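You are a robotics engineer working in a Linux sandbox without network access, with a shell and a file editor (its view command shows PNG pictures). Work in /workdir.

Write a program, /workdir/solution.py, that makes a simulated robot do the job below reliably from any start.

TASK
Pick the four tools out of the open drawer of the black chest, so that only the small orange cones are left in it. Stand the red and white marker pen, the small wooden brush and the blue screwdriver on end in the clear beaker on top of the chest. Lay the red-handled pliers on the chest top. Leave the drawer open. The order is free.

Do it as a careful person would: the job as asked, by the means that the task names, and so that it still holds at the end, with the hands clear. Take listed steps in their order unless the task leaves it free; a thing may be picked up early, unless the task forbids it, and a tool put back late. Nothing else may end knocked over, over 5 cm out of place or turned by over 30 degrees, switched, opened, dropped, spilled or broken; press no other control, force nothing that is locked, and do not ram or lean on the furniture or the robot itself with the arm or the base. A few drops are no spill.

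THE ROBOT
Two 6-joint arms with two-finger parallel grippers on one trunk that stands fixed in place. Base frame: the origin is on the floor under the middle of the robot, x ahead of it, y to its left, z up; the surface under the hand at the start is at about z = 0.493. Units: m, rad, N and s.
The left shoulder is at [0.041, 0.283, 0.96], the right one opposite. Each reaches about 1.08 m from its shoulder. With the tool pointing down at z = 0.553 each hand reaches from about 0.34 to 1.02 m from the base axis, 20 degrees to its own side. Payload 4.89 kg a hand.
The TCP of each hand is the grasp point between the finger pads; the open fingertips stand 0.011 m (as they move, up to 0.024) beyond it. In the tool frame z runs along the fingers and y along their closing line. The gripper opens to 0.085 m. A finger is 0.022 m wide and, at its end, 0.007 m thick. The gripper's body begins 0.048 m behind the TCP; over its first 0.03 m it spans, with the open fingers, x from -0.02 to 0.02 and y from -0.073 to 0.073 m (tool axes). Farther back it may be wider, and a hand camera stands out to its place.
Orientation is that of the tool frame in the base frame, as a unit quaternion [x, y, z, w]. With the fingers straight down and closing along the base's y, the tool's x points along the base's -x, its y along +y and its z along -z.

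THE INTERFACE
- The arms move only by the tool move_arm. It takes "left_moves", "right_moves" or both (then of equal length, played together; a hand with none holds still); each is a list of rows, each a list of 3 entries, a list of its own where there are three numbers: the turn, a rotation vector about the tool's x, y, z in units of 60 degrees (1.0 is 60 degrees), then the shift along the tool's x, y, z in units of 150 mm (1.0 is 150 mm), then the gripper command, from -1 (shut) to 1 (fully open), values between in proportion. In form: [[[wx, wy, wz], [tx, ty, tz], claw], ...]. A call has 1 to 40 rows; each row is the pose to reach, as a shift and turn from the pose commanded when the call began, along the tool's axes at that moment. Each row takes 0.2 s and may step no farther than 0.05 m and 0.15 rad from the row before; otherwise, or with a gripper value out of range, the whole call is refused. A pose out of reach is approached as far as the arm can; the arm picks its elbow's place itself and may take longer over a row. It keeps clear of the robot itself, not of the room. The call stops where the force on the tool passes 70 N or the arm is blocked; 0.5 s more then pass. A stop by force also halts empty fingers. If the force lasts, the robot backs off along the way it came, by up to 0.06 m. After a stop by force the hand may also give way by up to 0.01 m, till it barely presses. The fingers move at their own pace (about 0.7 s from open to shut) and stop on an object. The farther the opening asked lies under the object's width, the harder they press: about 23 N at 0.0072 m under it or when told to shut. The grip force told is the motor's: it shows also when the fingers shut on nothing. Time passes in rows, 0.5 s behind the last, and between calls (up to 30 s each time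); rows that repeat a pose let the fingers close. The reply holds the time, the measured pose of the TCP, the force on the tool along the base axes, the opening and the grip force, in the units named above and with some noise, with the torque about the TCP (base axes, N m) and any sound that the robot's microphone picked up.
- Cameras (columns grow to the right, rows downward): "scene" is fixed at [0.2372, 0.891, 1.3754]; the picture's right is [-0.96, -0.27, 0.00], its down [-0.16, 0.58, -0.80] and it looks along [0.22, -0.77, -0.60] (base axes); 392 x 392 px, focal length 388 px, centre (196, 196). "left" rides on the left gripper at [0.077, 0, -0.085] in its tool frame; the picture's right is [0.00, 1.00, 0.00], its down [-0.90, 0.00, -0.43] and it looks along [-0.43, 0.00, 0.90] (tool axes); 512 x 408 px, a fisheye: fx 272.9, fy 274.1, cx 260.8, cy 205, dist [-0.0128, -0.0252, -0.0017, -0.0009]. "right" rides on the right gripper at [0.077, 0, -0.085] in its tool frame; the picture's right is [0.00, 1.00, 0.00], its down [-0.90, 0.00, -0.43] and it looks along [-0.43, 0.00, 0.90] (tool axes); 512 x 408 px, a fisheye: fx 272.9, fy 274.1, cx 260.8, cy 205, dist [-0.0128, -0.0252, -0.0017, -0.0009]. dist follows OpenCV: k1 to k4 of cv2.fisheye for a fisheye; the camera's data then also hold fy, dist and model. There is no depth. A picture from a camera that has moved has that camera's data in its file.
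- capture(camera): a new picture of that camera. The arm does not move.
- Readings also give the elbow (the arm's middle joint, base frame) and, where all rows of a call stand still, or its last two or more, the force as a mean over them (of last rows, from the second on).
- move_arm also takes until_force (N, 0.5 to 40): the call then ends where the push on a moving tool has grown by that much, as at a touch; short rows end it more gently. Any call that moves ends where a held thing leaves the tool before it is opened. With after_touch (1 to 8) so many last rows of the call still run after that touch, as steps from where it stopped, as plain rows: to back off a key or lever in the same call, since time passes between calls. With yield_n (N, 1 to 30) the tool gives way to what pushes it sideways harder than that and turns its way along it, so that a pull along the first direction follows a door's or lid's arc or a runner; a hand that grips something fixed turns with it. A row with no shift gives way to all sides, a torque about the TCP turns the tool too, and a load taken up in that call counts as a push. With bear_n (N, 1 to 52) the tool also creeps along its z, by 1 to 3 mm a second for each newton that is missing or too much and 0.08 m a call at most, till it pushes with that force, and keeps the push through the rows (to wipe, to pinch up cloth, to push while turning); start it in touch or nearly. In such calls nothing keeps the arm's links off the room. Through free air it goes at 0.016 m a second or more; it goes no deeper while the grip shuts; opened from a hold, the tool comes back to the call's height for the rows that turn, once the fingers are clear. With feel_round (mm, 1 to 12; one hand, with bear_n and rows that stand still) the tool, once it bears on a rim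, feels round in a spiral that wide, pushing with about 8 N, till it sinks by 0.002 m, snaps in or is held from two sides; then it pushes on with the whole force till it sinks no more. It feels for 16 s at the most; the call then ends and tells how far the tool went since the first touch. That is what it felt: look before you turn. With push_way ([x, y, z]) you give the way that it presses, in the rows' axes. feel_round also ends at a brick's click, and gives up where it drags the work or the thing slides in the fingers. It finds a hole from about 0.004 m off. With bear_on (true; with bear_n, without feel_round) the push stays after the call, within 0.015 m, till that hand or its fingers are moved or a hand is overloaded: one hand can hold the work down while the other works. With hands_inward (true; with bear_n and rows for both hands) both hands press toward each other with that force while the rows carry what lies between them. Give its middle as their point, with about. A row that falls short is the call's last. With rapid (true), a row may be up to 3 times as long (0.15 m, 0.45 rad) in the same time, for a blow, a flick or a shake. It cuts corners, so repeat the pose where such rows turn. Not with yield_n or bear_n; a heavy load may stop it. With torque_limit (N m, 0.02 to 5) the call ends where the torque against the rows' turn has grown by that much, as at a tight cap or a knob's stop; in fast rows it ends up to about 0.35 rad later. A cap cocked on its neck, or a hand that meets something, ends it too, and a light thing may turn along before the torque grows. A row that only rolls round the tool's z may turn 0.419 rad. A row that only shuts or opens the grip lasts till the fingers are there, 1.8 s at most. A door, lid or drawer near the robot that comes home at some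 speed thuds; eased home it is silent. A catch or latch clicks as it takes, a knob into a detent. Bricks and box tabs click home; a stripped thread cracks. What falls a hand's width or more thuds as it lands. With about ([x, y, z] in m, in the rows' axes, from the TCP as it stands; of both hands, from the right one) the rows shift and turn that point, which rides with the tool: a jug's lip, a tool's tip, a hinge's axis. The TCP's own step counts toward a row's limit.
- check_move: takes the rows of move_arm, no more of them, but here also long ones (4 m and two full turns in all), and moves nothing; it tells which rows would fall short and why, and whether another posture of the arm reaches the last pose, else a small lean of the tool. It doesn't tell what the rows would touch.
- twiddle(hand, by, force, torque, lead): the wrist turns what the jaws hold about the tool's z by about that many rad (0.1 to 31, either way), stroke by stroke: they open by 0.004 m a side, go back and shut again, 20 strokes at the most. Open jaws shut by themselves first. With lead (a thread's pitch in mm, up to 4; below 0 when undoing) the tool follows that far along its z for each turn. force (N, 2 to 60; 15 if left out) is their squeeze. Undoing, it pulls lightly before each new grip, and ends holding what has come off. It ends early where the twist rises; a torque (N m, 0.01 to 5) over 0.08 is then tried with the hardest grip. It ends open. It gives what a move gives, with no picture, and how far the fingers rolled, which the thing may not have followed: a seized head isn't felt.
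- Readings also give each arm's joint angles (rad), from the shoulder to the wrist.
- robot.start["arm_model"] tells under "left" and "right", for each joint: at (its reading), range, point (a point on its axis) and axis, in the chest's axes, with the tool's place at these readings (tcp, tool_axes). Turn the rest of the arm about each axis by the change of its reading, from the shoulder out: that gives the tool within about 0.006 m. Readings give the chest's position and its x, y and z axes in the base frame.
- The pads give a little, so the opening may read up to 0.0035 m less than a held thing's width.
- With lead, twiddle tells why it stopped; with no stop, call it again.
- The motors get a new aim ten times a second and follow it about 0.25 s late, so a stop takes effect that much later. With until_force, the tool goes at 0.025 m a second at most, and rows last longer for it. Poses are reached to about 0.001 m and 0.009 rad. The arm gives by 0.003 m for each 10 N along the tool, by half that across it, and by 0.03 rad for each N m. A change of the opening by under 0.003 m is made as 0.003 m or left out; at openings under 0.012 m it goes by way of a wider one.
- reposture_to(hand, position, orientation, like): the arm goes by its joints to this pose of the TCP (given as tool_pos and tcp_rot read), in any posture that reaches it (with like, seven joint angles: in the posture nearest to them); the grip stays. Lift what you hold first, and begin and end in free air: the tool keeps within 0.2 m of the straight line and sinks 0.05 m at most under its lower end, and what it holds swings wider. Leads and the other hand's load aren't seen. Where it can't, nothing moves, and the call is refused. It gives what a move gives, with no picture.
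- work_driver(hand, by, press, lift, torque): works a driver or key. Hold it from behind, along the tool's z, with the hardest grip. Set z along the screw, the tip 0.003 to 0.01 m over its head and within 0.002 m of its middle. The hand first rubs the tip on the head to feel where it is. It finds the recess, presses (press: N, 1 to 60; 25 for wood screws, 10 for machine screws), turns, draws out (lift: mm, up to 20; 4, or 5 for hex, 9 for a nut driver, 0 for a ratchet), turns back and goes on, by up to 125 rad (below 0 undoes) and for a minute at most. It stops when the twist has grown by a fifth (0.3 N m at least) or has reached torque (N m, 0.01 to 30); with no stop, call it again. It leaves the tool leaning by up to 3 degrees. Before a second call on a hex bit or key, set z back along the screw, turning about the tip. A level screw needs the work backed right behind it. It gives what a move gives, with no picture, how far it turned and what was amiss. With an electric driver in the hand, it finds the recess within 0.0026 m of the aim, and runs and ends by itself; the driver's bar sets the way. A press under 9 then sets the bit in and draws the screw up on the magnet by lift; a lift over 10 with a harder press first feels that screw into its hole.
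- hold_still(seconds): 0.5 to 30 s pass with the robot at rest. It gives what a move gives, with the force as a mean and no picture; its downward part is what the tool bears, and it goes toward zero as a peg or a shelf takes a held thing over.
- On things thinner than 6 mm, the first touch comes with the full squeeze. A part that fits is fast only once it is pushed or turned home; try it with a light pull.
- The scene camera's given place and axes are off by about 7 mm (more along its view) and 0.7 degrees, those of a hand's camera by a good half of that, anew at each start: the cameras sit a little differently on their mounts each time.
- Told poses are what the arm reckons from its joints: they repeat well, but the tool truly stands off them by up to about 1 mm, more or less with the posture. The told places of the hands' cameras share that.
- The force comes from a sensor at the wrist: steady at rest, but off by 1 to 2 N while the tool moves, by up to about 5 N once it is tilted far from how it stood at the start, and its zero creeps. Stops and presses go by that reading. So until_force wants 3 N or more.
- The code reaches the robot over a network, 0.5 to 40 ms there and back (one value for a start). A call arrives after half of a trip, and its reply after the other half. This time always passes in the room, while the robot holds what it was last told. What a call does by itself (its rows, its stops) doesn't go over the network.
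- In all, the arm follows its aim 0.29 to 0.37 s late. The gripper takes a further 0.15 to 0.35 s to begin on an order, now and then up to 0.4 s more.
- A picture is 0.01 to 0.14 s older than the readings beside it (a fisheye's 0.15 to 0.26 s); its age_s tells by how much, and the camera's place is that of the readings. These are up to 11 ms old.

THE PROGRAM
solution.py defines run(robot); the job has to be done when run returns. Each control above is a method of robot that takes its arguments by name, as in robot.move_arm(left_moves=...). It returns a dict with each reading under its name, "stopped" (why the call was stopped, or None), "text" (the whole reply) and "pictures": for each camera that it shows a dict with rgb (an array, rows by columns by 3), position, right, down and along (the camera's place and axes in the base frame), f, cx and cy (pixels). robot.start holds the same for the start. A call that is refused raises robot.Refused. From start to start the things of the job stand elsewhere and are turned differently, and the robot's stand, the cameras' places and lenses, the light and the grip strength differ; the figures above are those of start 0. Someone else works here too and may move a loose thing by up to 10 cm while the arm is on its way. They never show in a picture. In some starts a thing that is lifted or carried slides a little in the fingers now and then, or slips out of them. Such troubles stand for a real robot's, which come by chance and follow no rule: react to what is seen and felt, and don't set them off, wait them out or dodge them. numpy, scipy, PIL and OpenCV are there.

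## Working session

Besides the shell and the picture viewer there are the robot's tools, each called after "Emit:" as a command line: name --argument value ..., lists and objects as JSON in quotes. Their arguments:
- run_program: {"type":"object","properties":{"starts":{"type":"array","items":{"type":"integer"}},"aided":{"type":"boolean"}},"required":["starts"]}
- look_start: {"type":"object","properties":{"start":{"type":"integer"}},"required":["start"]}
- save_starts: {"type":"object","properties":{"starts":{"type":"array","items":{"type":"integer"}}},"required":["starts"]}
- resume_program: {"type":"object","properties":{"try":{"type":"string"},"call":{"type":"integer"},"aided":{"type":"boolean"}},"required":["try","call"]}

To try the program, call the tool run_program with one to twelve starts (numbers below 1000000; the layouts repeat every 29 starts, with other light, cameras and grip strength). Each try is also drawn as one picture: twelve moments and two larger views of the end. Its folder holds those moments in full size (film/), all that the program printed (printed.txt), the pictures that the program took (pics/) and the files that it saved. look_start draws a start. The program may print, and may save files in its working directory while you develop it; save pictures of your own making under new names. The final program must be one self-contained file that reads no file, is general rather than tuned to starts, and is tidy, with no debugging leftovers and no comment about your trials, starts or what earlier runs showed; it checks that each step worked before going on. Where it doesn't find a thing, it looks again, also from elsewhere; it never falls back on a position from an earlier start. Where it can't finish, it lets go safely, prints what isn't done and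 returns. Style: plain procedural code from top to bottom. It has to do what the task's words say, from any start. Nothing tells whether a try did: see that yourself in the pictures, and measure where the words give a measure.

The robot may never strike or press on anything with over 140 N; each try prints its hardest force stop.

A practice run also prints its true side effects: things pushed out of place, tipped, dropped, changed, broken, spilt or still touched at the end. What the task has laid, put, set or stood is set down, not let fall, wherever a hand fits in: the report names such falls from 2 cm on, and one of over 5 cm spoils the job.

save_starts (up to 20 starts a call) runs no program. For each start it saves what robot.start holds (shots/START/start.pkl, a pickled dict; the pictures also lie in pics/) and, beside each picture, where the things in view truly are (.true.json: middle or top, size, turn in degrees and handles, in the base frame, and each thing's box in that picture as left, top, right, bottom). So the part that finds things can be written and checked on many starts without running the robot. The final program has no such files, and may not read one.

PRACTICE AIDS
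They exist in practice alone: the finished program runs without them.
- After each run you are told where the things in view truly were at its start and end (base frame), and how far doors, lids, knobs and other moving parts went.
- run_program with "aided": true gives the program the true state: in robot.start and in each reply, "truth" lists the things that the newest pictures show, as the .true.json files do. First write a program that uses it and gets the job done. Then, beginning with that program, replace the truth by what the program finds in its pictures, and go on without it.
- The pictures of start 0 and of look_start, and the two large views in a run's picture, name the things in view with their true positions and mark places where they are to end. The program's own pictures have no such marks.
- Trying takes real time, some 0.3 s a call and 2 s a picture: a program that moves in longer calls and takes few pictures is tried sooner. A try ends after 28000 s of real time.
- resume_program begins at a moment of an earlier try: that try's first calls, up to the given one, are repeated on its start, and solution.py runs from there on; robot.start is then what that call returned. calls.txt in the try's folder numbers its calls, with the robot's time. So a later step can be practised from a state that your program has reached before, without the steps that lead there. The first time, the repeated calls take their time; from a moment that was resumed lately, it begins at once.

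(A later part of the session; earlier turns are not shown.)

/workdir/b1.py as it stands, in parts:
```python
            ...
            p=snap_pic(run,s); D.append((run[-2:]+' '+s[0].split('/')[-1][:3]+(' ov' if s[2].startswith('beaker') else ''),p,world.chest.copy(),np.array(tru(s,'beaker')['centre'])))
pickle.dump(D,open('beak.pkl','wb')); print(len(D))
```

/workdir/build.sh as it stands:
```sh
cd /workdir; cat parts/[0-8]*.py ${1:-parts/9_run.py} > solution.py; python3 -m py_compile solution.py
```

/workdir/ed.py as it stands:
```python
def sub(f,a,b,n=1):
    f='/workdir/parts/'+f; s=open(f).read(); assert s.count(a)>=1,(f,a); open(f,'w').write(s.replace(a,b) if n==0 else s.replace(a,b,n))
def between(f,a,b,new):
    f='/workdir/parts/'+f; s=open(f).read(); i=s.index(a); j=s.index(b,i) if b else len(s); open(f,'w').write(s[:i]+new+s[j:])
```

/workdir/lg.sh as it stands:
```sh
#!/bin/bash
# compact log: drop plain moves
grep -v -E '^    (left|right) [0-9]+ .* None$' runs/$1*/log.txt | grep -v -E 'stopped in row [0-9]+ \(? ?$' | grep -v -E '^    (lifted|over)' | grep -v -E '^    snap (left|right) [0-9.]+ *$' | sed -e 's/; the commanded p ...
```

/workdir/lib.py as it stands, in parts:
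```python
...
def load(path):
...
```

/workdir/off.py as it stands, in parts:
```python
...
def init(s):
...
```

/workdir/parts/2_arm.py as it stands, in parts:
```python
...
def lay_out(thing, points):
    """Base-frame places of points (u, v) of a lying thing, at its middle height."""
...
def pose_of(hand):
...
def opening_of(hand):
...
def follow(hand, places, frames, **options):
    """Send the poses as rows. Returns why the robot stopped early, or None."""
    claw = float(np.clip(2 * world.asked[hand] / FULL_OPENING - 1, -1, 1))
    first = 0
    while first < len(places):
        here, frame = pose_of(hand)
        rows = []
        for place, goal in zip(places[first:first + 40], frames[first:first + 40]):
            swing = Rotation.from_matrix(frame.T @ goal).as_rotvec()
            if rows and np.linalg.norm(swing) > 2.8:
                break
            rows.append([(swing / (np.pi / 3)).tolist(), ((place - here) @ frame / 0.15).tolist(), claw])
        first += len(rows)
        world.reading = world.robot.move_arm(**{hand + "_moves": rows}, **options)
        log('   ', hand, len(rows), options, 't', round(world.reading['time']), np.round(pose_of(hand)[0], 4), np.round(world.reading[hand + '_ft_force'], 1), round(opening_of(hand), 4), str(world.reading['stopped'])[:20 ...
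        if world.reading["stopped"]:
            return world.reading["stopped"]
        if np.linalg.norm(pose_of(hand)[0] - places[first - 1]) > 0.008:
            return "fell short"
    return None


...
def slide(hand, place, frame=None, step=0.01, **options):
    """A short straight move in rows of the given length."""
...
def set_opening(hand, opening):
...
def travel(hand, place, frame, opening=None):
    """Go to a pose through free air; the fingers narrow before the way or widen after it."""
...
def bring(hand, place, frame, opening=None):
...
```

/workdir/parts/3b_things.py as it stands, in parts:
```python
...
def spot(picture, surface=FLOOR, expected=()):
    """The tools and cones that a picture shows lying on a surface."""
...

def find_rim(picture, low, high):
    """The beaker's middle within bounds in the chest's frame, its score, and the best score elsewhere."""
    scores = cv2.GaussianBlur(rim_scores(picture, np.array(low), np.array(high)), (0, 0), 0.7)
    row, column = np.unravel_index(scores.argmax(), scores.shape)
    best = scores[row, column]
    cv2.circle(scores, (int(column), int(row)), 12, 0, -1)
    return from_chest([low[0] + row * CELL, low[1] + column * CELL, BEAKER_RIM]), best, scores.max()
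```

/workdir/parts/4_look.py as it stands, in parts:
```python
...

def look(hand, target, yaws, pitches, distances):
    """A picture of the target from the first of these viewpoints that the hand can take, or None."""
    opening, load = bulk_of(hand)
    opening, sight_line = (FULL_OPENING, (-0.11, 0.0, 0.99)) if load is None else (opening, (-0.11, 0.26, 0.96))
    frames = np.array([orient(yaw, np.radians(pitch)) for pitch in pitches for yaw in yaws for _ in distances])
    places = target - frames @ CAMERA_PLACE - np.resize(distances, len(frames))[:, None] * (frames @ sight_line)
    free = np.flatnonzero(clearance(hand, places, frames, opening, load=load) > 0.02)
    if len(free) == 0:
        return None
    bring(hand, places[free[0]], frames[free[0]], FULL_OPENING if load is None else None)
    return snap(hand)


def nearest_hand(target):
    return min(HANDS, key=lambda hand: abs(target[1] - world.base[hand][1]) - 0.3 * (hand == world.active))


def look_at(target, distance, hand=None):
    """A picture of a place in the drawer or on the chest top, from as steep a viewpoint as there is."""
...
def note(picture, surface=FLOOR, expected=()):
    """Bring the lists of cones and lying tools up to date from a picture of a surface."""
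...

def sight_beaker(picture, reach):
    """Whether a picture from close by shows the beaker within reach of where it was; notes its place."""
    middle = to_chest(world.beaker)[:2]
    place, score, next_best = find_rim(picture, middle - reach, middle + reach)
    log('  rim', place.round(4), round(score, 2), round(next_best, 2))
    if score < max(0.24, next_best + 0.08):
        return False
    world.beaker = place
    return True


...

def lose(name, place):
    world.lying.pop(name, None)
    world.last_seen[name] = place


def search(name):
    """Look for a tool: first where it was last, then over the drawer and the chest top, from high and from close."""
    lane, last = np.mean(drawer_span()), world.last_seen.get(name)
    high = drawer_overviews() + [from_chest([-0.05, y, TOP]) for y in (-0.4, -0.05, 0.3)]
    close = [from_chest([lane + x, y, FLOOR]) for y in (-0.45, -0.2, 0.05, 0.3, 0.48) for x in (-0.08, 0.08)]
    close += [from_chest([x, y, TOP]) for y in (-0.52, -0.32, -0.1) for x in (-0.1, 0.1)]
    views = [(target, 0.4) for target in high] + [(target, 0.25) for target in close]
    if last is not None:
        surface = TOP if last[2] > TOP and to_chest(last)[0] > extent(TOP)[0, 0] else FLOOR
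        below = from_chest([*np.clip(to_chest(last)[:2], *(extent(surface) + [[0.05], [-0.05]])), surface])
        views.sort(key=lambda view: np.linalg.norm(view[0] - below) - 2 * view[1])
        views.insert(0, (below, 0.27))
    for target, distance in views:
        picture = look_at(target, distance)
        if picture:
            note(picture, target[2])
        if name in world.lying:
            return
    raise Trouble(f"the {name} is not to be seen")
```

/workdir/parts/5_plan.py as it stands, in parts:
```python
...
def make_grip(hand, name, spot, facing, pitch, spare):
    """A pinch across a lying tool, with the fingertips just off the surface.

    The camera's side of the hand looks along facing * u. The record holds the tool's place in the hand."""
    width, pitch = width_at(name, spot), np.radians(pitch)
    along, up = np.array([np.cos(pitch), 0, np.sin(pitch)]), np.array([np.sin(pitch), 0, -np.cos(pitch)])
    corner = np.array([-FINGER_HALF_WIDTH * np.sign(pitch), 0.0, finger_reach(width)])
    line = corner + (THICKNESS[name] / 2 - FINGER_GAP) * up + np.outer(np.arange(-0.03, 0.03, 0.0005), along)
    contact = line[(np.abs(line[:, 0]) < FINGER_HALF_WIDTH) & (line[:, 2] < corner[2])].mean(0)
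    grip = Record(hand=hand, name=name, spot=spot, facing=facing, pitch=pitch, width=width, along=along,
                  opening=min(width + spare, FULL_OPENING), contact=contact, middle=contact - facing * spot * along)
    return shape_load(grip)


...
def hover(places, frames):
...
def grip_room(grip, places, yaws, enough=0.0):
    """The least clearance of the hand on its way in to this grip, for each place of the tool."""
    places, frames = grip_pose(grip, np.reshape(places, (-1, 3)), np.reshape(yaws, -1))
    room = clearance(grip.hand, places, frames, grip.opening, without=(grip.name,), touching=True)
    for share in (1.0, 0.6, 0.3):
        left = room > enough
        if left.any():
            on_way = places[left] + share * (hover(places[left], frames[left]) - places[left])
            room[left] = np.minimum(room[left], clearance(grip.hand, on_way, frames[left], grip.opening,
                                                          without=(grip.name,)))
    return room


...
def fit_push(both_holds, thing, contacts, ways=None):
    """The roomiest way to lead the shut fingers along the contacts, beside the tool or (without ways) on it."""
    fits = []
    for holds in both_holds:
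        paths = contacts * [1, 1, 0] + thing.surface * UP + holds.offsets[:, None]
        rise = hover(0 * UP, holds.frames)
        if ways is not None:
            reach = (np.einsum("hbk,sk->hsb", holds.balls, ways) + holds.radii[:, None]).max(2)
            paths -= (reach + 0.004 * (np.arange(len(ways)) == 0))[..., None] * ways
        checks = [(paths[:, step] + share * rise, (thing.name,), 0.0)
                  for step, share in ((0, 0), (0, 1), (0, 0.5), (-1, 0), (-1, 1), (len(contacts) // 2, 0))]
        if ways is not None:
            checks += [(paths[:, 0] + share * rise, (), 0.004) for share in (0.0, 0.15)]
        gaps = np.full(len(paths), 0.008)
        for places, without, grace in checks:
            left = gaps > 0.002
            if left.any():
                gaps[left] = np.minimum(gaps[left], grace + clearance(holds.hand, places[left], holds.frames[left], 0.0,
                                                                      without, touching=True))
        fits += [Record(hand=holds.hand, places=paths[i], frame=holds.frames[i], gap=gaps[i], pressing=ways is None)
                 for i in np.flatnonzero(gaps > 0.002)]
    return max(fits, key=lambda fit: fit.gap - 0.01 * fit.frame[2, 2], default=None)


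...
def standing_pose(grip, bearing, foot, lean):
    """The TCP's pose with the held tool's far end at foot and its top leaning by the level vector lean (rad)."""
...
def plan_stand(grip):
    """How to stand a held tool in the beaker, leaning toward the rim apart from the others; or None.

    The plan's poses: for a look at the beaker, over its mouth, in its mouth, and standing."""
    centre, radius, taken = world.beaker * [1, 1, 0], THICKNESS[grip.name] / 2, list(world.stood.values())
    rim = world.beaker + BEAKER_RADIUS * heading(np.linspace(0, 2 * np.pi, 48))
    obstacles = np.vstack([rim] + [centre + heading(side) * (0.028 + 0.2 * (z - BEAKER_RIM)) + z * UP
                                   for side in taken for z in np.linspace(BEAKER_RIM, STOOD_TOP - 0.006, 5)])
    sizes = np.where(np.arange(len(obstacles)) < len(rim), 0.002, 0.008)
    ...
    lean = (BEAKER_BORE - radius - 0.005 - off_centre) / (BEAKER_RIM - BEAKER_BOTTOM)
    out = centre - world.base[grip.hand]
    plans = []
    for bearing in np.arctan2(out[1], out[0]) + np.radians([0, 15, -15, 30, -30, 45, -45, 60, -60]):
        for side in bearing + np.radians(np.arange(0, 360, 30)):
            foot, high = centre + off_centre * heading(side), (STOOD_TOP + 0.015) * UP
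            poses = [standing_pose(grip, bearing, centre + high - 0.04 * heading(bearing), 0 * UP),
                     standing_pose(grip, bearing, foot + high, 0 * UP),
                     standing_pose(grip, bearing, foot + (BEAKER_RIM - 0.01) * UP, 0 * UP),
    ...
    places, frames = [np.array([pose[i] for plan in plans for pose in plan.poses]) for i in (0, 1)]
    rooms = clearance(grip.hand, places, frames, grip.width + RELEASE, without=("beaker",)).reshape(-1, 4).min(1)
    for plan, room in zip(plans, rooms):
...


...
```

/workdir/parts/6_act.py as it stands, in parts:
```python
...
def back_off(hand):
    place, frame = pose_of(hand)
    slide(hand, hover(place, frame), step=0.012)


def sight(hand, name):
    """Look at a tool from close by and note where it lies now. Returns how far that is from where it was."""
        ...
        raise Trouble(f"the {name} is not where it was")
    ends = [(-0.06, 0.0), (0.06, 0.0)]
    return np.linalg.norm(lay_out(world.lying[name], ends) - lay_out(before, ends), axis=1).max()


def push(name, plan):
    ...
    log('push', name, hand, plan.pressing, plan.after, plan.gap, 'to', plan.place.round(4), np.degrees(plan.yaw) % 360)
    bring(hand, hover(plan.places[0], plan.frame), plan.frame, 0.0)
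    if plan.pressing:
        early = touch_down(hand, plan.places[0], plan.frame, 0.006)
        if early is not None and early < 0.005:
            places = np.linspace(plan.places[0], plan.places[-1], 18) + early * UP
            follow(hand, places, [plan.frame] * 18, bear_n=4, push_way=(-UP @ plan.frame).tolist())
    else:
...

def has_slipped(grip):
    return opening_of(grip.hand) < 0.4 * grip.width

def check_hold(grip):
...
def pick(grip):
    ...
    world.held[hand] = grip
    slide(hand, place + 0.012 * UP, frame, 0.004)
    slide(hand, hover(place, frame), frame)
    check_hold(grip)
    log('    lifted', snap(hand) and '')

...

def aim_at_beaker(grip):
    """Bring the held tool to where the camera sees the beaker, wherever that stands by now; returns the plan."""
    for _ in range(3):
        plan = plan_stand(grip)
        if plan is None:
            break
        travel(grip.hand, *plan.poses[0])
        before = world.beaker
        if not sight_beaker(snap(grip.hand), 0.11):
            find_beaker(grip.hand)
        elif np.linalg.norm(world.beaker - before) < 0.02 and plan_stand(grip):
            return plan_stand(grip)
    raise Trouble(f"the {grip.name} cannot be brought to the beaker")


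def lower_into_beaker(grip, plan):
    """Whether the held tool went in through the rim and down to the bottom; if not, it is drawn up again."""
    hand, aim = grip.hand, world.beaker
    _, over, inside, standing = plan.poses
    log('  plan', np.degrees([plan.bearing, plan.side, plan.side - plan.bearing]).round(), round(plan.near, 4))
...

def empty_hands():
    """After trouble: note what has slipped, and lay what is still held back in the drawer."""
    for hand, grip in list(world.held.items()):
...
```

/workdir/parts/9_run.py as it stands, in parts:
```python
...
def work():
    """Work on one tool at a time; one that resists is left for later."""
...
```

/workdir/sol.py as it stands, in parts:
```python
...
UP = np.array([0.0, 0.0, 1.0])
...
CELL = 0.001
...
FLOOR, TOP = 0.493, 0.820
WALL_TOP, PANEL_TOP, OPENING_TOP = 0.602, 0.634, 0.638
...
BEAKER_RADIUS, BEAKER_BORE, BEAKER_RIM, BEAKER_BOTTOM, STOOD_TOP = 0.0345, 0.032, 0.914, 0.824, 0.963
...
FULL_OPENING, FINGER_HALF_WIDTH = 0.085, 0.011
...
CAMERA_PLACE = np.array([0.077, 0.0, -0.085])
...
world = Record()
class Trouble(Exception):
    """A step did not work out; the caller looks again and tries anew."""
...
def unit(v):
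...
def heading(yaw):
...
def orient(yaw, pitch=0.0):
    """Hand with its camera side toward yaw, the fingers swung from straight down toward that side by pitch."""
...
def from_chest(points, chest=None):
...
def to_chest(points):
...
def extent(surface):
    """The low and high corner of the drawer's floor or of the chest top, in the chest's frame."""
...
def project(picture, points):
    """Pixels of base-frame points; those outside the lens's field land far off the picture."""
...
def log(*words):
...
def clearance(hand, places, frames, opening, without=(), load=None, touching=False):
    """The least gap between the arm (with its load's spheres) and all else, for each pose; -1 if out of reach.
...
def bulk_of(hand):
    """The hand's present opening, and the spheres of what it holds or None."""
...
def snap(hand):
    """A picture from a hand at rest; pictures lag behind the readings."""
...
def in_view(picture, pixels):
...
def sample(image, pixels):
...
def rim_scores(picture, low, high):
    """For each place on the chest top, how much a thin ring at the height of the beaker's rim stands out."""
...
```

```bash
cd /workdir && cat > b3.py <<'E'
from off import *
import pickle
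def body_scores(picture, low, high):
    grid = np.stack(np.meshgrid(np.arange(low[0], high[0], 2 * CELL), np.arange(low[1], high[1], 2 * CELL), 0.0, indexing="ij"), -1)
    centres = from_chest(grid)
    away = centres - picture.position
    bearing = np.arctan2(away[..., 1], away[..., 0])
    tangent = np.arccos(-np.minimum(BEAKER_RADIUS / np.hypot(away[..., 0], away[..., 1]), 0.9))
    arc = np.linspace(-1, 1, 5)
    turns = np.concatenate([np.repeat(tangent, 6, 2), -np.repeat(tangent, 6, 2), np.pi + arc + 0 * tangent, arc + 0 * tangent], 2)
    heights = np.concatenate([np.linspace(TOP + 0.006, BEAKER_RIM - 0.018, 6)] * 2 + [[TOP + 0.002] * 5, [BEAKER_RIM] * 5])
    red = np.log(cv2.GaussianBlur(picture.rgb[..., 0].astype(np.float32), (0, 0), 0.8) + 20)
    inside, outside = [project(picture, centres + radius * heading(bearing + turns) + heights[:, None] * UP) for radius in (0.030, 0.037)]
    seen = in_view(picture, inside) & in_view(picture, outside)
    steps = np.tanh((sample(red, inside) - sample(red, outside)) / 0.15) * seen
    return (steps.sum(2) / np.maximum(seen.sum(2), 0.7 * len(heights))).astype(np.float32)
D=pickle.load(open('beak.pkl','rb')); init(0); R=[]
for tag,p,ch,c in D:
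    world.chest=ch; m=to_chest(c)[:2]; low=np.maximum(m-0.15,(-0.19,-0.62)); high=m+0.15
    a=cv2.GaussianBlur(rim_scores(p,low,high),(0,0),0.7); t0=time.time(); b=cv2.resize(body_scores(p,low,high),a.shape[::-1])
    R.append((tag,a,b,(m-low)*1000,np.linalg.norm(p.position-c)))
pickle.dump(R,open('beak2.pkl','wb')); print(time.time()-t0)
E
python3 b3.py; cat > b4.py <<'E'
import pickle,numpy as np
R=pickle.load(open('beak2.pkl','rb'))
for k,(tag,a,b,m,d) in enumerate(R):
    x,y=np.mgrid[:a.shape[0],:a.shape[1]]; r=np.hypot(x-m[0],y-m[1]); o=[]
    for s in (a,b,0.5*a+0.3*b):
        i=np.argmax(np.where(r<14,s,-1)); o.append(f'{s.flat[i]:.2f}/{s[r>18].max():.2f}/{s[r>45].max():.2f} ({x.flat[i]-m[0]:3.0f},{y.flat[i]-m[1]:3.0f})')
    if k%2==0 or float(o[2][:4])<0.33: print(f'{tag:10s} {d:.2f}',*o,sep='  ')
E
python3 b4.py
```

```text
0.4866971969604492
37 005 ov  0.34  0.41/0.15/0.11 (  7, -6)  0.44/0.50/0.48 ( 10, -8)  0.31/0.21/0.08 (  7, -6)
37 222     0.29  0.34/0.08/0.08 (  2, -0)  0.94/0.55/0.48 (  7,  2)  0.43/0.17/0.09 (  2, -0)
37 234     0.26  0.24/0.10/0.10 ( -1, -1)  0.79/0.58/0.53 (  3,  1)  0.33/0.16/0.16 (  0, -0)
37 280 ov  0.41  0.09/0.14/0.14 ( -2, -3)  0.93/0.52/0.47 (  3,  2)  0.29/0.13/0.13 (  2,  1)
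37 283 ov  0.34  0.33/0.11/0.11 (  0, -0)  0.41/0.57/0.57 (  5,  2)  0.26/0.21/0.21 (  0, -0)
37 286     0.36  0.36/0.13/0.11 (  0, -0)  0.89/0.50/0.48 ( -3, -0)  0.44/0.16/0.16 ( -3, -0)
37 292 ov  0.41  0.14/0.15/0.15 ( -2, -2)  0.91/0.52/0.46 (  3,  2)  0.31/0.12/0.12 ( -3, -1)
37 295 ov  0.34  0.33/0.07/0.07 (  0, -0)  0.42/0.56/0.56 (  5,  1)  0.26/0.20/0.20 (  0, -0)
37 298     0.36  0.39/0.16/0.09 ( -3, -1)  0.84/0.53/0.48 ( -2, -0)  0.44/0.14/0.14 ( -3, -1)
37 301     0.30  0.14/0.07/0.07 ( -2, -1)  0.89/0.56/0.56 (  3,  1)  0.32/0.16/0.16 (  1, -0)
37 305 ov  0.41  0.17/0.12/0.12 ( -2, -2)  0.92/0.51/0.46 (  3,  2)  0.33/0.12/0.12 (  2,  1)
37 308 ov  0.34  0.34/0.07/0.07 (  0, -0)  0.39/0.54/0.54 (  6,  1)  0.27/0.18/0.18 (  0, -0)
37 311     0.36  0.38/0.17/0.09 ( -4, -0)  0.85/0.58/0.47 ( -2,  1)  0.43/0.14/0.14 ( -3, -0)
31 009     0.26  0.41/0.12/0.12 ( -5,  2)  0.85/0.49/0.36 ( -3,  0)  0.44/0.17/0.12 ( -5,  2)
31 130     0.29  0.24/0.13/0.13 (  0,  4)  0.42/0.52/0.52 ( 11, -8)  0.19/0.16/0.16 (  1,  3)
31 133 ov  0.40  0.28/0.16/0.16 ( -2,  3)  0.89/0.54/0.54 (  2,  5)  0.38/0.13/0.13 ( -2,  3)
31 140     0.28  0.20/0.12/0.12 (  1,  3)  0.36/0.62/0.62 (  7, -4)  0.16/0.17/0.17 ( -2,  0)
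31 146     0.41  0.26/0.16/0.14 (  2,  5)  0.86/0.56/0.43 (  1,  3)  0.38/0.16/0.12 (  2,  4)
31 150     0.28  0.18/0.14/0.14 (  2,  3)  0.33/0.61/0.61 (  7, -7)  0.15/0.15/0.15 (  0, -2)
31 153 ov  0.40  0.19/0.15/0.15 ( -4,  2)  0.87/0.57/0.48 (  1,  5)  0.35/0.12/0.12 ( -4,  3)
31 187     0.28  0.21/0.14/0.14 (  1,  3)  0.41/0.54/0.54 ( 10, -7)  0.17/0.15/0.15 (  2,  3)
31 193     0.42  0.23/0.15/0.14 ( -4,  4)  0.89/0.55/0.43 (  1,  3)  0.35/0.14/0.10 (  0,  4)
31 196 ov  0.40  0.11/0.12/0.12 (  2, -4)  0.57/0.46/0.35 (  4,  1)  0.21/0.16/0.10 (  1,  0)
31 200     0.47  0.38/0.22/0.16 (  0,  2)  0.87/0.58/0.34 (  4,  0)  0.43/0.23/0.14 (  1,  2)
31 206     0.56  0.15/0.26/0.26 (  1,  2)  0.68/0.49/0.44 (  2,  2)  0.27/0.21/0.18 (  1,  2)
31 212     0.41  0.26/0.18/0.13 ( -4,  4)  0.89/0.53/0.46 (  1,  4)  0.38/0.14/0.10 (  0,  4)
31 219     0.73  0.16/0.30/0.30 (  0,  3)  0.71/0.52/0.46 (  0,  4)  0.29/0.19/0.17 (  0,  3)
56 009     0.37  0.50/0.11/0.11 (  2,  2)  0.91/0.50/0.41 (  2,  2)  0.52/0.14/0.11 (  2,  2)
56 186     0.29  0.42/0.12/0.11 (  0,  2)  0.44/0.53/0.47 (  7,  4)  0.32/0.12/0.12 (  0,  4)
56 190     0.21  0.48/0.17/0.17 ( -1,  2)  0.61/0.62/0.43 (  7,  4)  0.38/0.17/0.13 (  0,  5)
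56 301     0.31  0.43/0.11/0.11 ( -1,  2)  0.93/0.54/0.50 (  1,  4)  0.47/0.14/0.14 ( -1,  2)
56 313     0.28  0.40/0.21/0.21 ( -3,  1)  0.69/0.58/0.58 ( -3, -2)  0.39/0.23/0.23 ( -3, -0)
56 335     0.29  0.31/0.13/0.11 ( -1,  1)  0.66/0.60/0.60 (  7,  2)  0.29/0.16/0.15 ( -1,  1)
56 340     0.22  0.32/0.24/0.24 ( -1,  3)  0.75/0.69/0.57 (  7,  2)  0.30/0.26/0.21 ( -1,  2)
56 347     0.27  0.04/0.22/0.22 ( -5,  2)  0.66/0.49/0.49 ( -2,  2)  0.21/0.17/0.17 ( -4,  2)
52 005 ov  0.39  0.42/0.14/0.14 ( -6,  1)  0.63/0.58/0.42 ( -7,  3)  0.38/0.14/0.09 ( -6,  1)
52 167     0.27  0.20/0.12/0.12 (  8,  3)  0.18/0.31/0.31 (  6, -1)  0.15/0.12/0.12 (  8,  2)
52 173     0.42  0.47/0.20/0.13 ( -3, -1)  0.96/0.53/0.42 ( -4, -0)  0.52/0.21/0.11 ( -3, -1)
52 176     0.27  0.18/0.12/0.12 (  7,  2)  0.17/0.35/0.35 (  4,  4)  0.14/0.11/0.11 (  4,  4)
52 180 ov  0.41  0.33/0.13/0.13 (  2, -2)  0.88/0.47/0.47 (  3,  2)  0.40/0.14/0.14 (  2, -0)
52 186     0.26  0.14/0.11/0.11 (  3,  4)  0.18/0.33/0.33 (  5,  2)  0.12/0.12/0.12 (  3,  4)
52 193     0.42  0.51/0.21/0.11 ( -2, -3)  0.90/0.51/0.40 ( -4, -1)  0.51/0.21/0.08 ( -2, -2)
52 283     0.20  0.52/0.15/0.15 ( -0, -1)  0.60/0.60/0.60 (  8, -0)  0.34/0.13/0.13 ( -0, -1)
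52 353     0.30  0.38/0.10/0.10 (  2,  3)  0.91/0.65/0.65 (  7,  2)  0.42/0.18/0.18 (  2,  2)
52 364     0.26  0.34/0.16/0.16 ( -0, -1)  0.74/0.51/0.51 (  1, -2)  0.38/0.19/0.19 ( -0, -2)
52 410     0.22  0.33/0.14/0.12 ( -0, -0)  0.92/0.76/0.76 ( 12,  2)  0.37/0.24/0.24 ( -1,  2)
52 418     0.27  0.19/0.17/0.17 (  5,  5)  0.80/0.65/0.65 (  4, -1)  0.32/0.21/0.21 (  3, -1)
```

```bash
cd /workdir && python3 - <<'E'
from ed import *
# beaker detector
between('3b_things.py','def find_rim',None,'''def body_scores(picture, low, high):
    """For each place on the chest top, how much the outline of a pale upright cylinder stands out."""
    centres = from_chest(np.stack(np.meshgrid(np.arange(low[0], high[0], 2 * CELL),
                                              np.arange(low[1], high[1], 2 * CELL), 0.0, indexing="ij"), -1))
    away = centres - picture.position
    flank = np.repeat(np.arccos(-np.minimum(BEAKER_RADIUS / np.hypot(away[..., 0], away[..., 1]), 0.9)), 6, 2)
    arc = np.linspace(-1, 1, 5) + 0 * flank[..., :1]
    outward = heading(np.arctan2(away[..., 1], away[..., 0]) + np.concatenate([flank, -flank, arc + np.pi, arc], 2))
    heights = np.concatenate([np.linspace(TOP + 0.006, BEAKER_RIM - 0.018, 6)] * 2 + [[TOP] * 5, [BEAKER_RIM] * 5])
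    red = np.log(cv2.GaussianBlur(picture.rgb[..., 0].astype(np.float32), (0, 0), 0.8) + 20)
    inside, outside = [project(picture, centres + radius * outward + np.outer(heights, UP)) for radius in (0.03, 0.037)]
    seen = in_view(picture, inside) & in_view(picture, outside)
    steps = np.tanh((sample(red, inside) - sample(red, outside)) / 0.15) * seen
    return (steps.sum(2) / np.maximum(seen.sum(2), 0.7 * len(heights))).astype(np.float32)


def spot_beaker(picture, middle, reach):
    """The middle of the beaker's rim within reach of a place, its score, and the best score elsewhere."""
    middle, (low, high) = to_chest(middle)[:2], extent(TOP)
    low, high = np.maximum(middle - reach, low + 0.015), np.minimum(middle + reach, high)
    scores = 0.5 * cv2.GaussianBlur(rim_scores(picture, low, high), (0, 0), 0.7)
    scores += 0.3 * cv2.resize(body_scores(picture, low, high), scores.shape[::-1])
    row, column = np.unravel_index(scores.argmax(), scores.shape)
    best = scores[row, column]
    cv2.circle(scores, (int(column), int(row)), 20, 0, -1)
    return from_chest([low[0] + row * CELL, low[1] + column * CELL, BEAKER_RIM]), best, scores.max()


''')
between('4_look.py','def sight_beaker','def lose','''def sight_beaker(picture, reach, least=0.25):
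    """Whether a picture from close by shows the beaker within reach of where it was; notes its place."""
    place, score, next_best = spot_beaker(picture, world.beaker, reach)
    log('  rim', place.round(4), round(score, 2), round(next_best, 2))
    if score < max(least, 1.25 * next_best):
        return False
    world.beaker = place
    return True


def find_beaker(hand):
    """Look over the chest top for the beaker, and make sure of it from close by."""
    stops = [from_chest([-0.02, y, BEAKER_RIM - 0.04]) for y in (-0.4, -0.25, -0.52, -0.1, 0.1)]
    if world.beaker is not None:
        stops.insert(0, world.beaker - 0.04 * UP)
    for stop in stops:
        overview = look(hand, stop, [np.pi], [-25, -35, -45], [0.4])
        if overview is None:
            continue
        place, score, next_best = spot_beaker(overview, stop, 0.24)
        log('beaker', place.round(4), round(score, 2), round(next_best, 2))
        if score > 0.22:
            world.beaker = place
            close = look_at(place - 0.02 * UP, 0.32 if hand in world.held else 0.24, hand)
            if close and sight_beaker(close, 0.04):
                return
    raise Trouble("the beaker is not to be seen")


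''')
sub('4_look.py','note(picture, target[2])','note(picture, FLOOR if target[2] < OPENING_TOP else TOP)')
# slip flag
sub('2_arm.py','''        if world.reading["stopped"]:
''','''        if world.reading["stopped"]:
            if hand in world.held and "left the tool" in world.reading["stopped"]:
                world.held[hand].slipped = True
''')
sub('6_act.py','return opening_of(grip.hand) < 0.4 * grip.width','return grip.slipped or opening_of(grip.hand) < 0.4 * grip.width')
sub('5_plan.py','along=along,\n','along=along,\n                  slipped=False,\n')
sub('6_act.py','''    slide(hand, place + 0.012 * UP, frame, 0.004)
    slide(hand, hover(place, frame), frame)
    check_hold(grip)
''','''    stopped = slide(hand, place + 0.012 * UP, frame, 0.004) or slide(hand, hover(place, frame), frame)
    check_hold(grip)
    if stopped:
        raise Trouble(f"the {name} could not be lifted")
''')
# guarded retreat, finer checks
sub('6_act.py','''    slide(hand, hover(place, frame), step=0.012)
''','''    if slide(hand, hover(place, frame), step=0.005, until_force=8):
        slide(hand, pose_of(hand)[0] - 0.06 * frame[:, 2], step=0.005, until_force=8)
''')
sub('5_plan.py','''        checks = [(paths[:, step] + share * rise, (thing.name,), 0.0)
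                  for step, share in ((0, 0), (0, 1), (0, 0.5), (-1, 0), (-1, 1), (len(contacts) // 2, 0))]
''','''        checks = [(paths[:, step] + share * rise, (thing.name,), 0.0)
                  for share in (0, 1, 0.5, 0.25, 0.75) for step in (0, -1, len(contacts) // 2)]
''')
sub('5_plan.py','for share in (1.0, 0.6, 0.3):','for share in (1.0, 0.5, 0.25, 0.75):')
sub('6_act.py','''    bring(hand, hover(plan.places[0], plan.frame), plan.frame, 0.0)
''','''    bring(hand, hover(plan.places[0], plan.frame), plan.frame, 0.0)
    for seen in spot(snap(hand), thing.surface, [thing]):
        if seen.name == name and displacement(seen, thing) > 0.015:
            lose(name, seen.place)
            raise Trouble(f"the {name} is not where it was")
''')
sub('6_act.py','''    ends = [(-0.06, 0.0), (0.06, 0.0)]
    return np.linalg.norm(lay_out(world.lying[name], ends) - lay_out(before, ends), axis=1).max()
''','''    return displacement(world.lying[name], before)
''')
sub('6_act.py','def sight(','''def displacement(thing, before):
    ends = [(-0.06, 0.0), (0.06, 0.0)]
    return np.linalg.norm(lay_out(thing, ends) - lay_out(before, ends), axis=1).max()


def sight(''')
sub('6_act.py','sight_beaker(snap(hand), 0.03) \\','sight_beaker(snap(hand), 0.02, 0.17) \\')
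# look pose with a fixed camera slant, beside the beaker
sub('5_plan.py','''            poses = [standing_pose(grip, bearing, centre + high - 0.04 * heading(bearing), 0 * UP),
''','''            viewpoint = centre + high + 0.125 * UP - 0.05 * heading(bearing) + 0.045 * heading(bearing + aside)
            poses = [(viewpoint, orient(bearing + np.pi, np.radians(-42))),
''')
sub('5_plan.py','''    out = centre - world.base[grip.hand]
''','''    out = centre - world.base[grip.hand]
    aside = np.pi / 2 if to_chest(centre)[1] < -0.47 else -np.pi / 2
''')
E
cat > parts/x_drop.py <<'E'
exec(open("/workdir/parts/9_run.py").read()) if False else None
E
python3 - <<'E'
s=open('/workdir/parts/9_run.py').read()
s=s[:s.index('    work()\n    empty_hands()')]+'''    global stand
    normal = stand
    count = [0]
    def dropping(grip):
        hand = grip.hand
        plan = aim_at_beaker(grip)
        count[0] += 1
        which = (count[0] + int(world.beaker[0] * 1000)) % 3
        place, frame = plan.poses[0] if which == 0 else plan.poses[1]
        if which == 2: place = place - 0.08 * heading(plan.bearing) + [0, 0.06 if to_chest(world.beaker)[1] < -0.4 else -0.06, 0]
        travel(hand, place, frame)
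        log('DROP', grip.name, which, to_chest(place + frame @ grip.foot))
        set_opening(hand, 0.06)
        del world.held[hand]
        for target, distance in ((world.beaker - 0.02 * UP, 0.26), (world.beaker * [1, 1, 0] + TOP * UP, 0.36)):
            look_at(target, distance, hand)
    stand = dropping
    work()
    for y in (-0.4, -0.05): look_at(from_chest([-0.05, y, TOP]), 0.4)
    for y in (-0.52, -0.32, -0.1):
        for x in (-0.1, 0.1): look_at(from_chest([x, y, TOP]), 0.25)
'''
open('/workdir/parts/x_drop.py','w').write(s)
E
python3 t5.py 0 2 5 17 27 12 3; python3 t6.py; ./build.sh parts/x_drop.py
```

```text
0 pl:r-30 ma:dir r25/3(-39,60,14,29) sc:via0 r45/3(-54,240,11,25) br:via0 r45/3(-54,150,12,53) 23
2 pl:l45 ma:via0 r45/3(-4,90,12,8) sc:via0 r45/3(-4,150,11,10) br:dir r25/3(-4,120,-2,24) 24
5 pl:DRAG ma:dir l45/6(-22,60,13,69) sc:via0 r45/6(11,300,11,76) br:dir r45/6(26,120,13,97) 9
17 pl:DRAG ma:dir r25/6(36,60,14,16) sc:via0 r45/6(-9,300,11,18) br:via0 r45/6(21,180,12,41) 10
27 pl:r0 ma:DRAG r35/2(9,90,12,9) sc:via0 r45/6(24,240,11,9) br:via0 r45/6(24,150,12,22) 11
12 pl:r0 ma:via0 r45/6(20,60,13,30) sc:via0 r45/6(5,300,11,39) br:via0 r45/6(20,150,12,46) 14
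3 pl:r15 ma:via0 r45/3(-9,60,12,21) sc:via0 r45/3(-39,300,11,29) br:NOLAY r45/3(-9,150,12,27) 52
5 pl:r tilt32 n8 after23 gap2 6s
6 pl:r tilt39 n5 after6 gap2 13s pl:l tilt39 n11 after35 gap5 4s br:l tilt39 n8 after-1000 gap6 4s br:r tilt23 n15 after28 gap5 2s
7 pl:l tilt32 n15 after35 gap5 2s
8 ma:r tilt39 n8 after-1000 gap3 6s ma:r tilt39 n8 after-1000 gap7 4s ma:r tilt23 n8 after-1000 gap8 6s ma:r tilt23 n15 after38 gap7 3s
9 ma:l tilt23 n15 after38 gap7 5s
11 br:l tilt32 n15 after36 gap3 3s
14 pl:r tilt23 n8 after25 gap8 3s
15 br:r tilt32 n15 after28 gap3 2s
16 pl:r tilt23 n5 after-48 gap8 8s pl:r tilt39 n15 after-44 gap8 6s pl:r tilt32 n5 after-31 gap4 6s pl:r tilt39 n5 after-54 gap8 7s
17 pl:r tilt32 n8 after26 gap6 4s
19 pl:r tilt32 n8 after33 gap6 3s
20 pl:r tilt39 n15 after35 gap5 2s
23 pl:r tilt23 n8 after24 gap8 2s ma:l tilt11 n15 after38 gap8 5s
24 pl:r tilt32 n15 after28 gap4 3s
25 br:l tilt23 n15 after38 gap4 4s
27 ma:r tilt23 n15 after37 gap6 8s
```

```bash
cd /workdir && python3 - <<'E'
from ed import *
sub('5_plan.py','''            viewpoint = centre + high + 0.125 * UP - 0.05 * heading(bearing) + 0.045 * heading(bearing + aside)
            poses = [(viewpoint, orient(bearing + np.pi, np.radians(-42))),
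                     standing_pose(grip, bearing, foot + high, 0 * UP),
''','''            poses = [standing_pose(grip, bearing, foot + (STOOD_TOP + 0.015) * UP, 0 * UP),
''')
sub('5_plan.py','foot, high = centre + off_centre * heading(side), (STOOD_TOP + 0.015) * UP','foot = centre + off_centre * heading(side)')
sub('5_plan.py','''    aside = np.pi / 2 if to_chest(centre)[1] < -0.47 else -np.pi / 2
''','')
sub('5_plan.py','.reshape(-1, 4).min(1)','.reshape(-1, 3).min(1)')
sub('5_plan.py',"The plan's poses: for a look at the beaker, over its mouth, in its mouth, and standing.","The plan's poses: over the beaker's mouth, in its mouth, and standing.")
sub('6_act.py','_, over, inside, standing = plan.poses','over, inside, standing = plan.poses')
between('6_act.py','def aim_at_beaker','def lower_into','''def aim_at_beaker(grip):
    """Look at the beaker past the held tool, wherever it stands by now, and plan the way in."""
    plan = plan_stand(grip)
    bearings = (plan.bearing if plan else 0.0) + np.array([0.0, -0.4, 0.4])
    picture = look(grip.hand, world.beaker - 0.02 * UP, bearings + np.pi, (-42, -30, -18), (0.31, 0.35))
    if picture is None or not sight_beaker(picture, 0.12):
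        find_beaker(grip.hand)
    plan = plan_stand(grip)
    if plan is None:
        raise Trouble(f"the {grip.name} cannot be brought to the beaker")
    return plan


''')
between('4_look.py','def look(','def nearest_hand','''def look(hand, target, yaws, pitches, distances):
    """A picture of the target from the first of these viewpoints that the hand can take, or None.

    A hand that holds a tool looks past it on one side."""
    opening, load = bulk_of(hand)
    sides = (0.0,) if load is None else (0.22, -0.22)
    options = list(itertools.product(pitches, yaws, distances, sides))
    frames = np.array([orient(yaw, np.radians(pitch)) for pitch, yaw, _, _ in options])
    places = np.array([target - frame @ (CAMERA_PLACE + distance * unit([-0.11, side, 0.99]))
                       for frame, (_, _, distance, side) in zip(frames, options)])
    free = np.flatnonzero(clearance(hand, places, frames, FULL_OPENING if load is None else opening, load=load) > 0.02)
    if len(free) == 0:
        return None
    bring(hand, places[free[0]], frames[free[0]], FULL_OPENING if load is None else None)
    return snap(hand)


''')
sub('x_drop.py','place, frame = plan.poses[0] if which == 0 else plan.poses[1]','place, frame = pose_of(hand) if which == 0 else plan.poses[0]')
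E
./build.sh parts/x_drop.py; python3 -c "import solution"
```

```text
(no output)
```

Emit:
run_program --starts '[40,41,44,38]' --aided true

```text
start 40: the program ran to its end; ended at 672 s after 220 calls; force stops 0; side effects: none; picture: runs/011_start40/film.png
truly, at the start (base frame, m): precision screwdriver middle [0.619, -0.185, 0.5], turned -90.0 degrees; lab beaker middle [0.914, 0.107, 0.867], turned -92.0 degrees; dusting brush middle [0.807, 0.24, 0.498], turned 95.0 degrees; marker pen middle [0.61, 0.177, 0.502], turned -27.0 degrees; pliers middle [0.819, -0.111, 0.501], turned 128.0 degrees; black chest top top [1.055, 0.255, 0.82], turned -90.0 degrees
truly, at the end (base frame, m): precision screwdriver middle [0.907, 0.101, 0.887], turned -99.0 degrees; lab beaker middle [0.914, 0.107, 0.867], turned -92.0 degrees; dusting brush middle [0.933, 0.113, 0.887], turned -52.0 degrees; marker pen middle [0.607, 0.177, 0.502], turned -27.0 degrees; pliers middle [0.942, -0.116, 0.828], turned 120.0 degrees; black chest top top [1.055, 0.255, 0.82], turned -90.0 degrees; screwdriver swivel top middle [0.879, 0.086, 0.939], turned to 0.2 degrees (shut 0.0, open 360.0); top black chest drawer middle [0.988, 0.255, 0.695], slid to 0.0 (shut 0.0, open 0.343)
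truly, parts that move: screwdriver swivel top turns from 0 (shut) to 360 (open) degrees: 0 at the start, 0 to 0.2 on the way, 0.2 at the end; top black chest drawer slides from 0 (shut) to 343 (open) mm: 0 at the start, 0 to 0 on the way, 0 at the end; second black chest drawer slides from 0 (shut) to 343 (open) mm: 340 at the start, 340 to 343 on the way, 343 at the end; third black chest drawer slides from 0 (shut) to 343 (open) mm: 0 at the start, 0 to 0 on the way, 0 at the end
the marker lies otherwise than planned
the marker lies otherwise than planned
the marker lies otherwise than planned
the marker lies otherwise than planned
the marker lies otherwise than planned
the marker lies otherwise than planned
the marker lies otherwise than planned
the marker lies otherwise than planned
the marker lies otherwise than planned

start 41: the program ran to its end; ended at 666 s after 255 calls; force stops 0; side effects: none; picture: runs/011_start41/film.png
truly, at the start (base frame, m): precision screwdriver middle [0.418, -0.185, 0.5], turned -90.0 degrees; lab beaker middle [0.915, -0.105, 0.867], turned 164.0 degrees; dusting brush middle [0.608, 0.293, 0.498], turned 33.0 degrees; marker pen middle [0.401, 0.236, 0.502], turned -155.0 degrees; pliers middle [0.57, -0.226, 0.501], turned -50.0 degrees; black chest top top [0.855, 0.255, 0.82], turned -90.0 degrees
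truly, at the end (base frame, m): precision screwdriver middle [0.913, -0.113, 0.888], turned 165.0 degrees; lab beaker middle [0.915, -0.104, 0.867], turned 164.0 degrees; dusting brush middle [0.841, -0.18, 0.885], turned -70.0 degrees; marker pen middle [0.892, -0.242, 0.83], turned 135.0 degrees; pliers middle [0.706, 0.0, 0.828], turned -91.0 degrees; black chest top top [0.855, 0.255, 0.82], turned -90.0 degrees; screwdriver swivel top middle [0.898, -0.14, 0.94], turned to -0.0 degrees (shut 0.0, open 360.0); top black chest drawer middle [0.788, 0.255, 0.695], slid to 0.0 (shut 0.0, open 0.343)
truly, parts that move: top black chest drawer slides from 0 (shut) to 343 (open) mm: 0 at the start, 0 to 0 on the way, 0 at the end; second black chest drawer slides from 0 (shut) to 343 (open) mm: 340 at the start, 340 to 340 on the way, 340 at the end; screwdriver swivel top turns from 0 (shut) to 360 (open) degrees: 0 at the start, 0 to 0 on the way, -0 at the end; third black chest drawer slides from 0 (shut) to 343 (open) mm: 0 at the start, 0 to 0 on the way, 0 at the end; bottom black chest drawer slides from 0 (shut) to 343 (open) mm: 0 at the start, 0 to 0 on the way, 0 at the end
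the fingers missed the marker

start 44: the program ran to its end; ended at 1544 s after 473 calls; force stops 0; side effects: track cone was pushed out of place; picture: runs/011_start44/film.png
truly, at the start (base frame, m): precision screwdriver middle [0.618, -0.185, 0.5], turned -90.0 degrees; lab beaker middle [0.996, -0.035, 0.867], turned -81.0 degrees; dusting brush middle [0.82, 0.028, 0.498], turned 101.0 degrees; marker pen middle [0.593, 0.21, 0.502], turned 61.0 degrees; pliers middle [0.745, -0.095, 0.501], turned -98.0 degrees; black chest top top [1.055, 0.255, 0.82], turned -90.0 degrees
truly, at the end (base frame, m): precision screwdriver middle [0.766, -0.125, 0.5], turned -17.0 degrees; lab beaker middle [0.996, -0.035, 0.867], turned -81.0 degrees; dusting brush middle [1.047, -0.11, 0.838], turned 101.0 degrees; marker pen middle [1.022, -0.099, 0.829], turned -170.0 degrees; pliers middle [0.702, -0.136, 0.501], turned -70.0 degrees; black chest top top [1.055, 0.255, 0.82], turned -90.0 degrees; top black chest drawer middle [0.988, 0.255, 0.695], slid to 0.0 (shut 0.0, open 0.343)
truly, parts that move: top black chest drawer slides from 0 (shut) to 343 (open) mm: 0 at the start, 0 to 0 on the way, 0 at the end; second black chest drawer slides from 0 (shut) to 343 (open) mm: 340 at the start, 339.8 to 343 on the way, 343 at the end; screwdriver swivel top turns from 0 (shut) to 360 (open) degrees: 0 at the start, 0 to 13.4 on the way, 13.4 at the end; third black chest drawer slides from 0 (shut) to 343 (open) mm: 0 at the start, 0 to 0 on the way, 0 at the end
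the fingers missed the pliers
the fingers did not meet the surface beside the pliers
the pliers is not to be seen
the marker slipped out of the fingers
the screwdriver lies otherwise than planned
the fingers did not meet the surface beside the screwdriver
the screwdriver lies otherwise than planned
the screwdriver lies otherwise than planned
the fingers did not meet the surface beside the screwdriver
the screwdriver lies otherwise than planned
the pliers is not to be seen
the fingers did not meet the surface beside the screwdriver
the screwdriver lies otherwise than planned
the fingers did not meet the surface beside the screwdriver

start 38: the program ran to its end; ended at 896 s after 294 calls; force stops 0; side effects: driver/cap on the floor; driver/cap was pushed out of place; driver/cap came off; driver was dropped, not set down; picture: runs/011_start38/film.png
truly, at the start (base frame, m): precision screwdriver middle [0.619, -0.185, 0.5], turned -90.0 degrees; lab beaker middle [0.918, -0.188, 0.867], turned 74.0 degrees; dusting brush middle [0.671, 0.325, 0.498], turned 167.0 degrees; marker pen middle [0.592, 0.224, 0.502], turned 87.0 degrees; pliers middle [0.75, 0.179, 0.501], turned 86.0 degrees; black chest top top [1.055, 0.255, 0.82], turned -90.0 degrees
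truly, at the end (base frame, m): precision screwdriver middle [0.706, -0.111, 0.5], turned -177.0 degrees; lab beaker middle [0.918, -0.188, 0.867], turned 74.0 degrees; dusting brush middle [0.614, -0.26, 0.499], turned 17.0 degrees; marker pen middle [0.847, -0.099, 0.502], turned 89.0 degrees; pliers middle [0.92, 0.179, 0.828], turned 92.0 degrees; black chest top top [1.055, 0.255, 0.82], turned -90.0 degrees; top black chest drawer middle [0.988, 0.255, 0.695], slid to -0.0 (shut 0.0, open 0.343)
truly, parts that move: screwdriver swivel top turns from 0 (shut) to 360 (open) degrees: 0 at the start, -24.9 to 0 on the way, -24.9 at the end; top black chest drawer slides from 0 (shut) to 343 (open) mm: 0 at the start, 0 to 0 on the way, -0 at the end; second black chest drawer slides from 0 (shut) to 343 (open) mm: 340 at the start, 340 to 340.1 on the way, 340 at the end; third black chest drawer slides from 0 (shut) to 343 (open) mm: 0 at the start, 0 to 0 on the way, 0 at the end
the pliers slipped out of the fingers
the fingers did not meet the surface beside the pliers
the fingers did not meet the surface beside the pliers
the left hand stopped on its way: stopped in row 21 (left hand): the held thing left the tool; the commanded pose is now the measured one
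the fingers did not meet the surface beside the pliers
the fingers did not meet the surface beside the pliers
the fingers did not meet the surface beside the pliers
the fingers did not meet the surface beside the pliers
```

```bash
cd /workdir; ./lg.sh 011_start40 200 | grep -A2 -m3 'pick marker'; ./lg.sh 011_start40 | grep -m2 -B0 '^\[\|mount'; echo ---41; ./lg.sh 011_start41 200 | grep -B5 -A6 'missed'; grep -B4 'missed' runs/011_start41/log.txt | cut -c1-140; echo ---44; ./lg.sh 011_start44 190 | sed -n '3,22p'
```

```text
pick marker right 0.0 0.0 1 0.038
    see marker:0.79/0.83/1.00/0.00@[0.6854 0.1406],155 0 6
TROUBLE the marker lies otherwise than planned
pick marker right 0.0 0.0 1 0.038
    see brush:0.82/0.87/0.71/0.00@[0.8056 0.2422],94 marker:0.71/0.88/1.00/0.00@[0.6124 0.1764],333 1 6
TROUBLE the marker lies otherwise than planned
pick marker right 0.0 0.0 1 0.038
    see marker:0.80/0.87/1.00/0.00@[0.6853 0.1402],154 0 6
TROUBLE the marker lies otherwise than planned
right mount [ 0.0003  0.0035 -0.0023 -0.0027  0.0102  0.0026] 0.0836 28 6
left mount [ 0.0018 -0.0058  0.0057  0.0005 -0.0006 -0.0004] 0.1116 22 6
---41
    snap right 0.0532 inhand along 1 y -9 across -0 tilt 1
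  lay 0.0002
pick marker right 0.0 -0.025 -1 0.038
    see marker:0.84/1.00/0.89/0.00@[0.4003 0.2331],205 0 6
  early -4.0682e-05
TROUBLE the fingers missed the marker
    see brush:0.95/1.00/0.74/0.00@[0.61   0.2929],33 marker:0.84/1.00/0.97/0.00@[0.4241 0.1861],221 2 6
pick marker left 0.0 0.0 -1 0.038
    see marker:0.81/1.00/0.93/0.00@[0.4222 0.1857],221 0 6
  early 0.0002
    snap left 0.0168 inhand along 1 y -1 across 1 tilt 35
    snap left 0.0164 inhand along 1 y -1 across 1 tilt 35
    right 1 {} t 219 [0.423  0.2437 0.5177] [ 0.1  0.4 -0.6] 0.0377 None
    right 4 {} t 221 [0.4227 0.2434 0.5176] [ 0.2  0.5 -0.7] 0.0 None
    right 4 {} t 223 [0.4227 0.2434 0.5176] [ 0.1  0.5 -1.1] 0.0379 None
    right 18 {'until_force': 8} t 227 [0.4228 0.2435 0.6079] [-0.2  0.5 -0.1] 0.0379 None
TROUBLE the fingers missed the marker
---44
    see pliers:0.92/1.00/0.98/0.01@[ 0.7577 -0.0971],263 scr:0.90/1.00/0.93/0.00@[ 0.6188 -0.1856],180 brush:0.86/1.00/0.95/0.00@[0.8249 0.0277],101 marker:0.84/1.00/0.83/0.00@[0.5965 0.2126
right mount [ 0.0016 -0.0056 -0.0008 -0.0019 -0.002   0.0014] 0.0836 29 6
left mount [-0.0014  0.0015  0.0046 -0.0003  0.0006  0.0001] 0.0931 22 6
[ 1.0560  0.2532 -0.0047 -0.5362]
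    see pliers:0.92/1.00/0.98/0.01@[ 0.7527 -0.0961],263 scr:0.90/1.00/0.93/0.00@[ 0.6143 -0.184 ],179 brush:0.86/1.00/0.95/0.00@[0.82   0.0282],101 marker:0.84/1.00/0.83/0.00@[0.5928 0.213 
    see brush:0.95/1.00/0.76/0.00@[0.8189 0.0262],101 pliers:0.87/1.00/0.66/0.01@[ 0.7505 -0.1016],263 marker:0.84/1.00/0.91/0.00@[0.5888 0.2078],60 0 6
pick pliers left 0.0 0.005 1 0.0689
    see pliers:0.92/1.00/0.92/0.02@[ 0.7538 -0.0936],262 scr:0.90/1.00/0.82/0.00@[ 0.6119 -0.1841],180 3 6
  early 0.0002
TROUBLE the fingers missed the pliers
    see brush:0.90/1.00/0.92/0.00@[0.8211 0.0297],101 marker:0.79/1.00/0.75/0.00@[0.5923 0.2165],60 6 6
    see scr:0.92/1.00/0.93/0.00@[ 0.6142 -0.1849],180 brush:0.85/1.00/0.92/0.00@[0.8213 0.029 ],101 marker:0.83/1.00/0.82/0.00@[0.5929 0.2148],60 6 7
    see brush:0.89/1.00/0.80/0.00@[0.8204 0.0298],101 2 7
    see 0 7
    see brush:0.95/1.00/0.73/0.00@[0.8194 0.027 ],101 marker:0.83/1.00/0.92/0.00@[0.5897 0.2082],60 0 7
    see brush:0.85/1.00/0.94/0.00@[0.8207 0.0285],101 2 7
    see scr:0.93/1.00/1.00/0.00@[ 0.6153 -0.1843],180 brush:0.86/0.89/0.61/0.00@[0.8205 0.0299],100 6 7
    see brush:0.91/1.00/0.74/0.00@[0.8197 0.0269],100 scr:0.87/1.00/0.71/0.00@[ 0.6145 -0.1839],178 marker:0.86/1.00/0.84/0.00@[0.5936 0.2124],60 pliers:0.77/1.00/0.70/0.00@[ 0.7462 -0.1364]
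pick pliers left 0.0 0.005 1 0.068
    see scr:0.90/1.00/0.83/0.00@[ 0.6129 -0.1833],180 pliers:0.74/1.00/0.91/0.00@[ 0.7495 -0.1333],264 2 7
```

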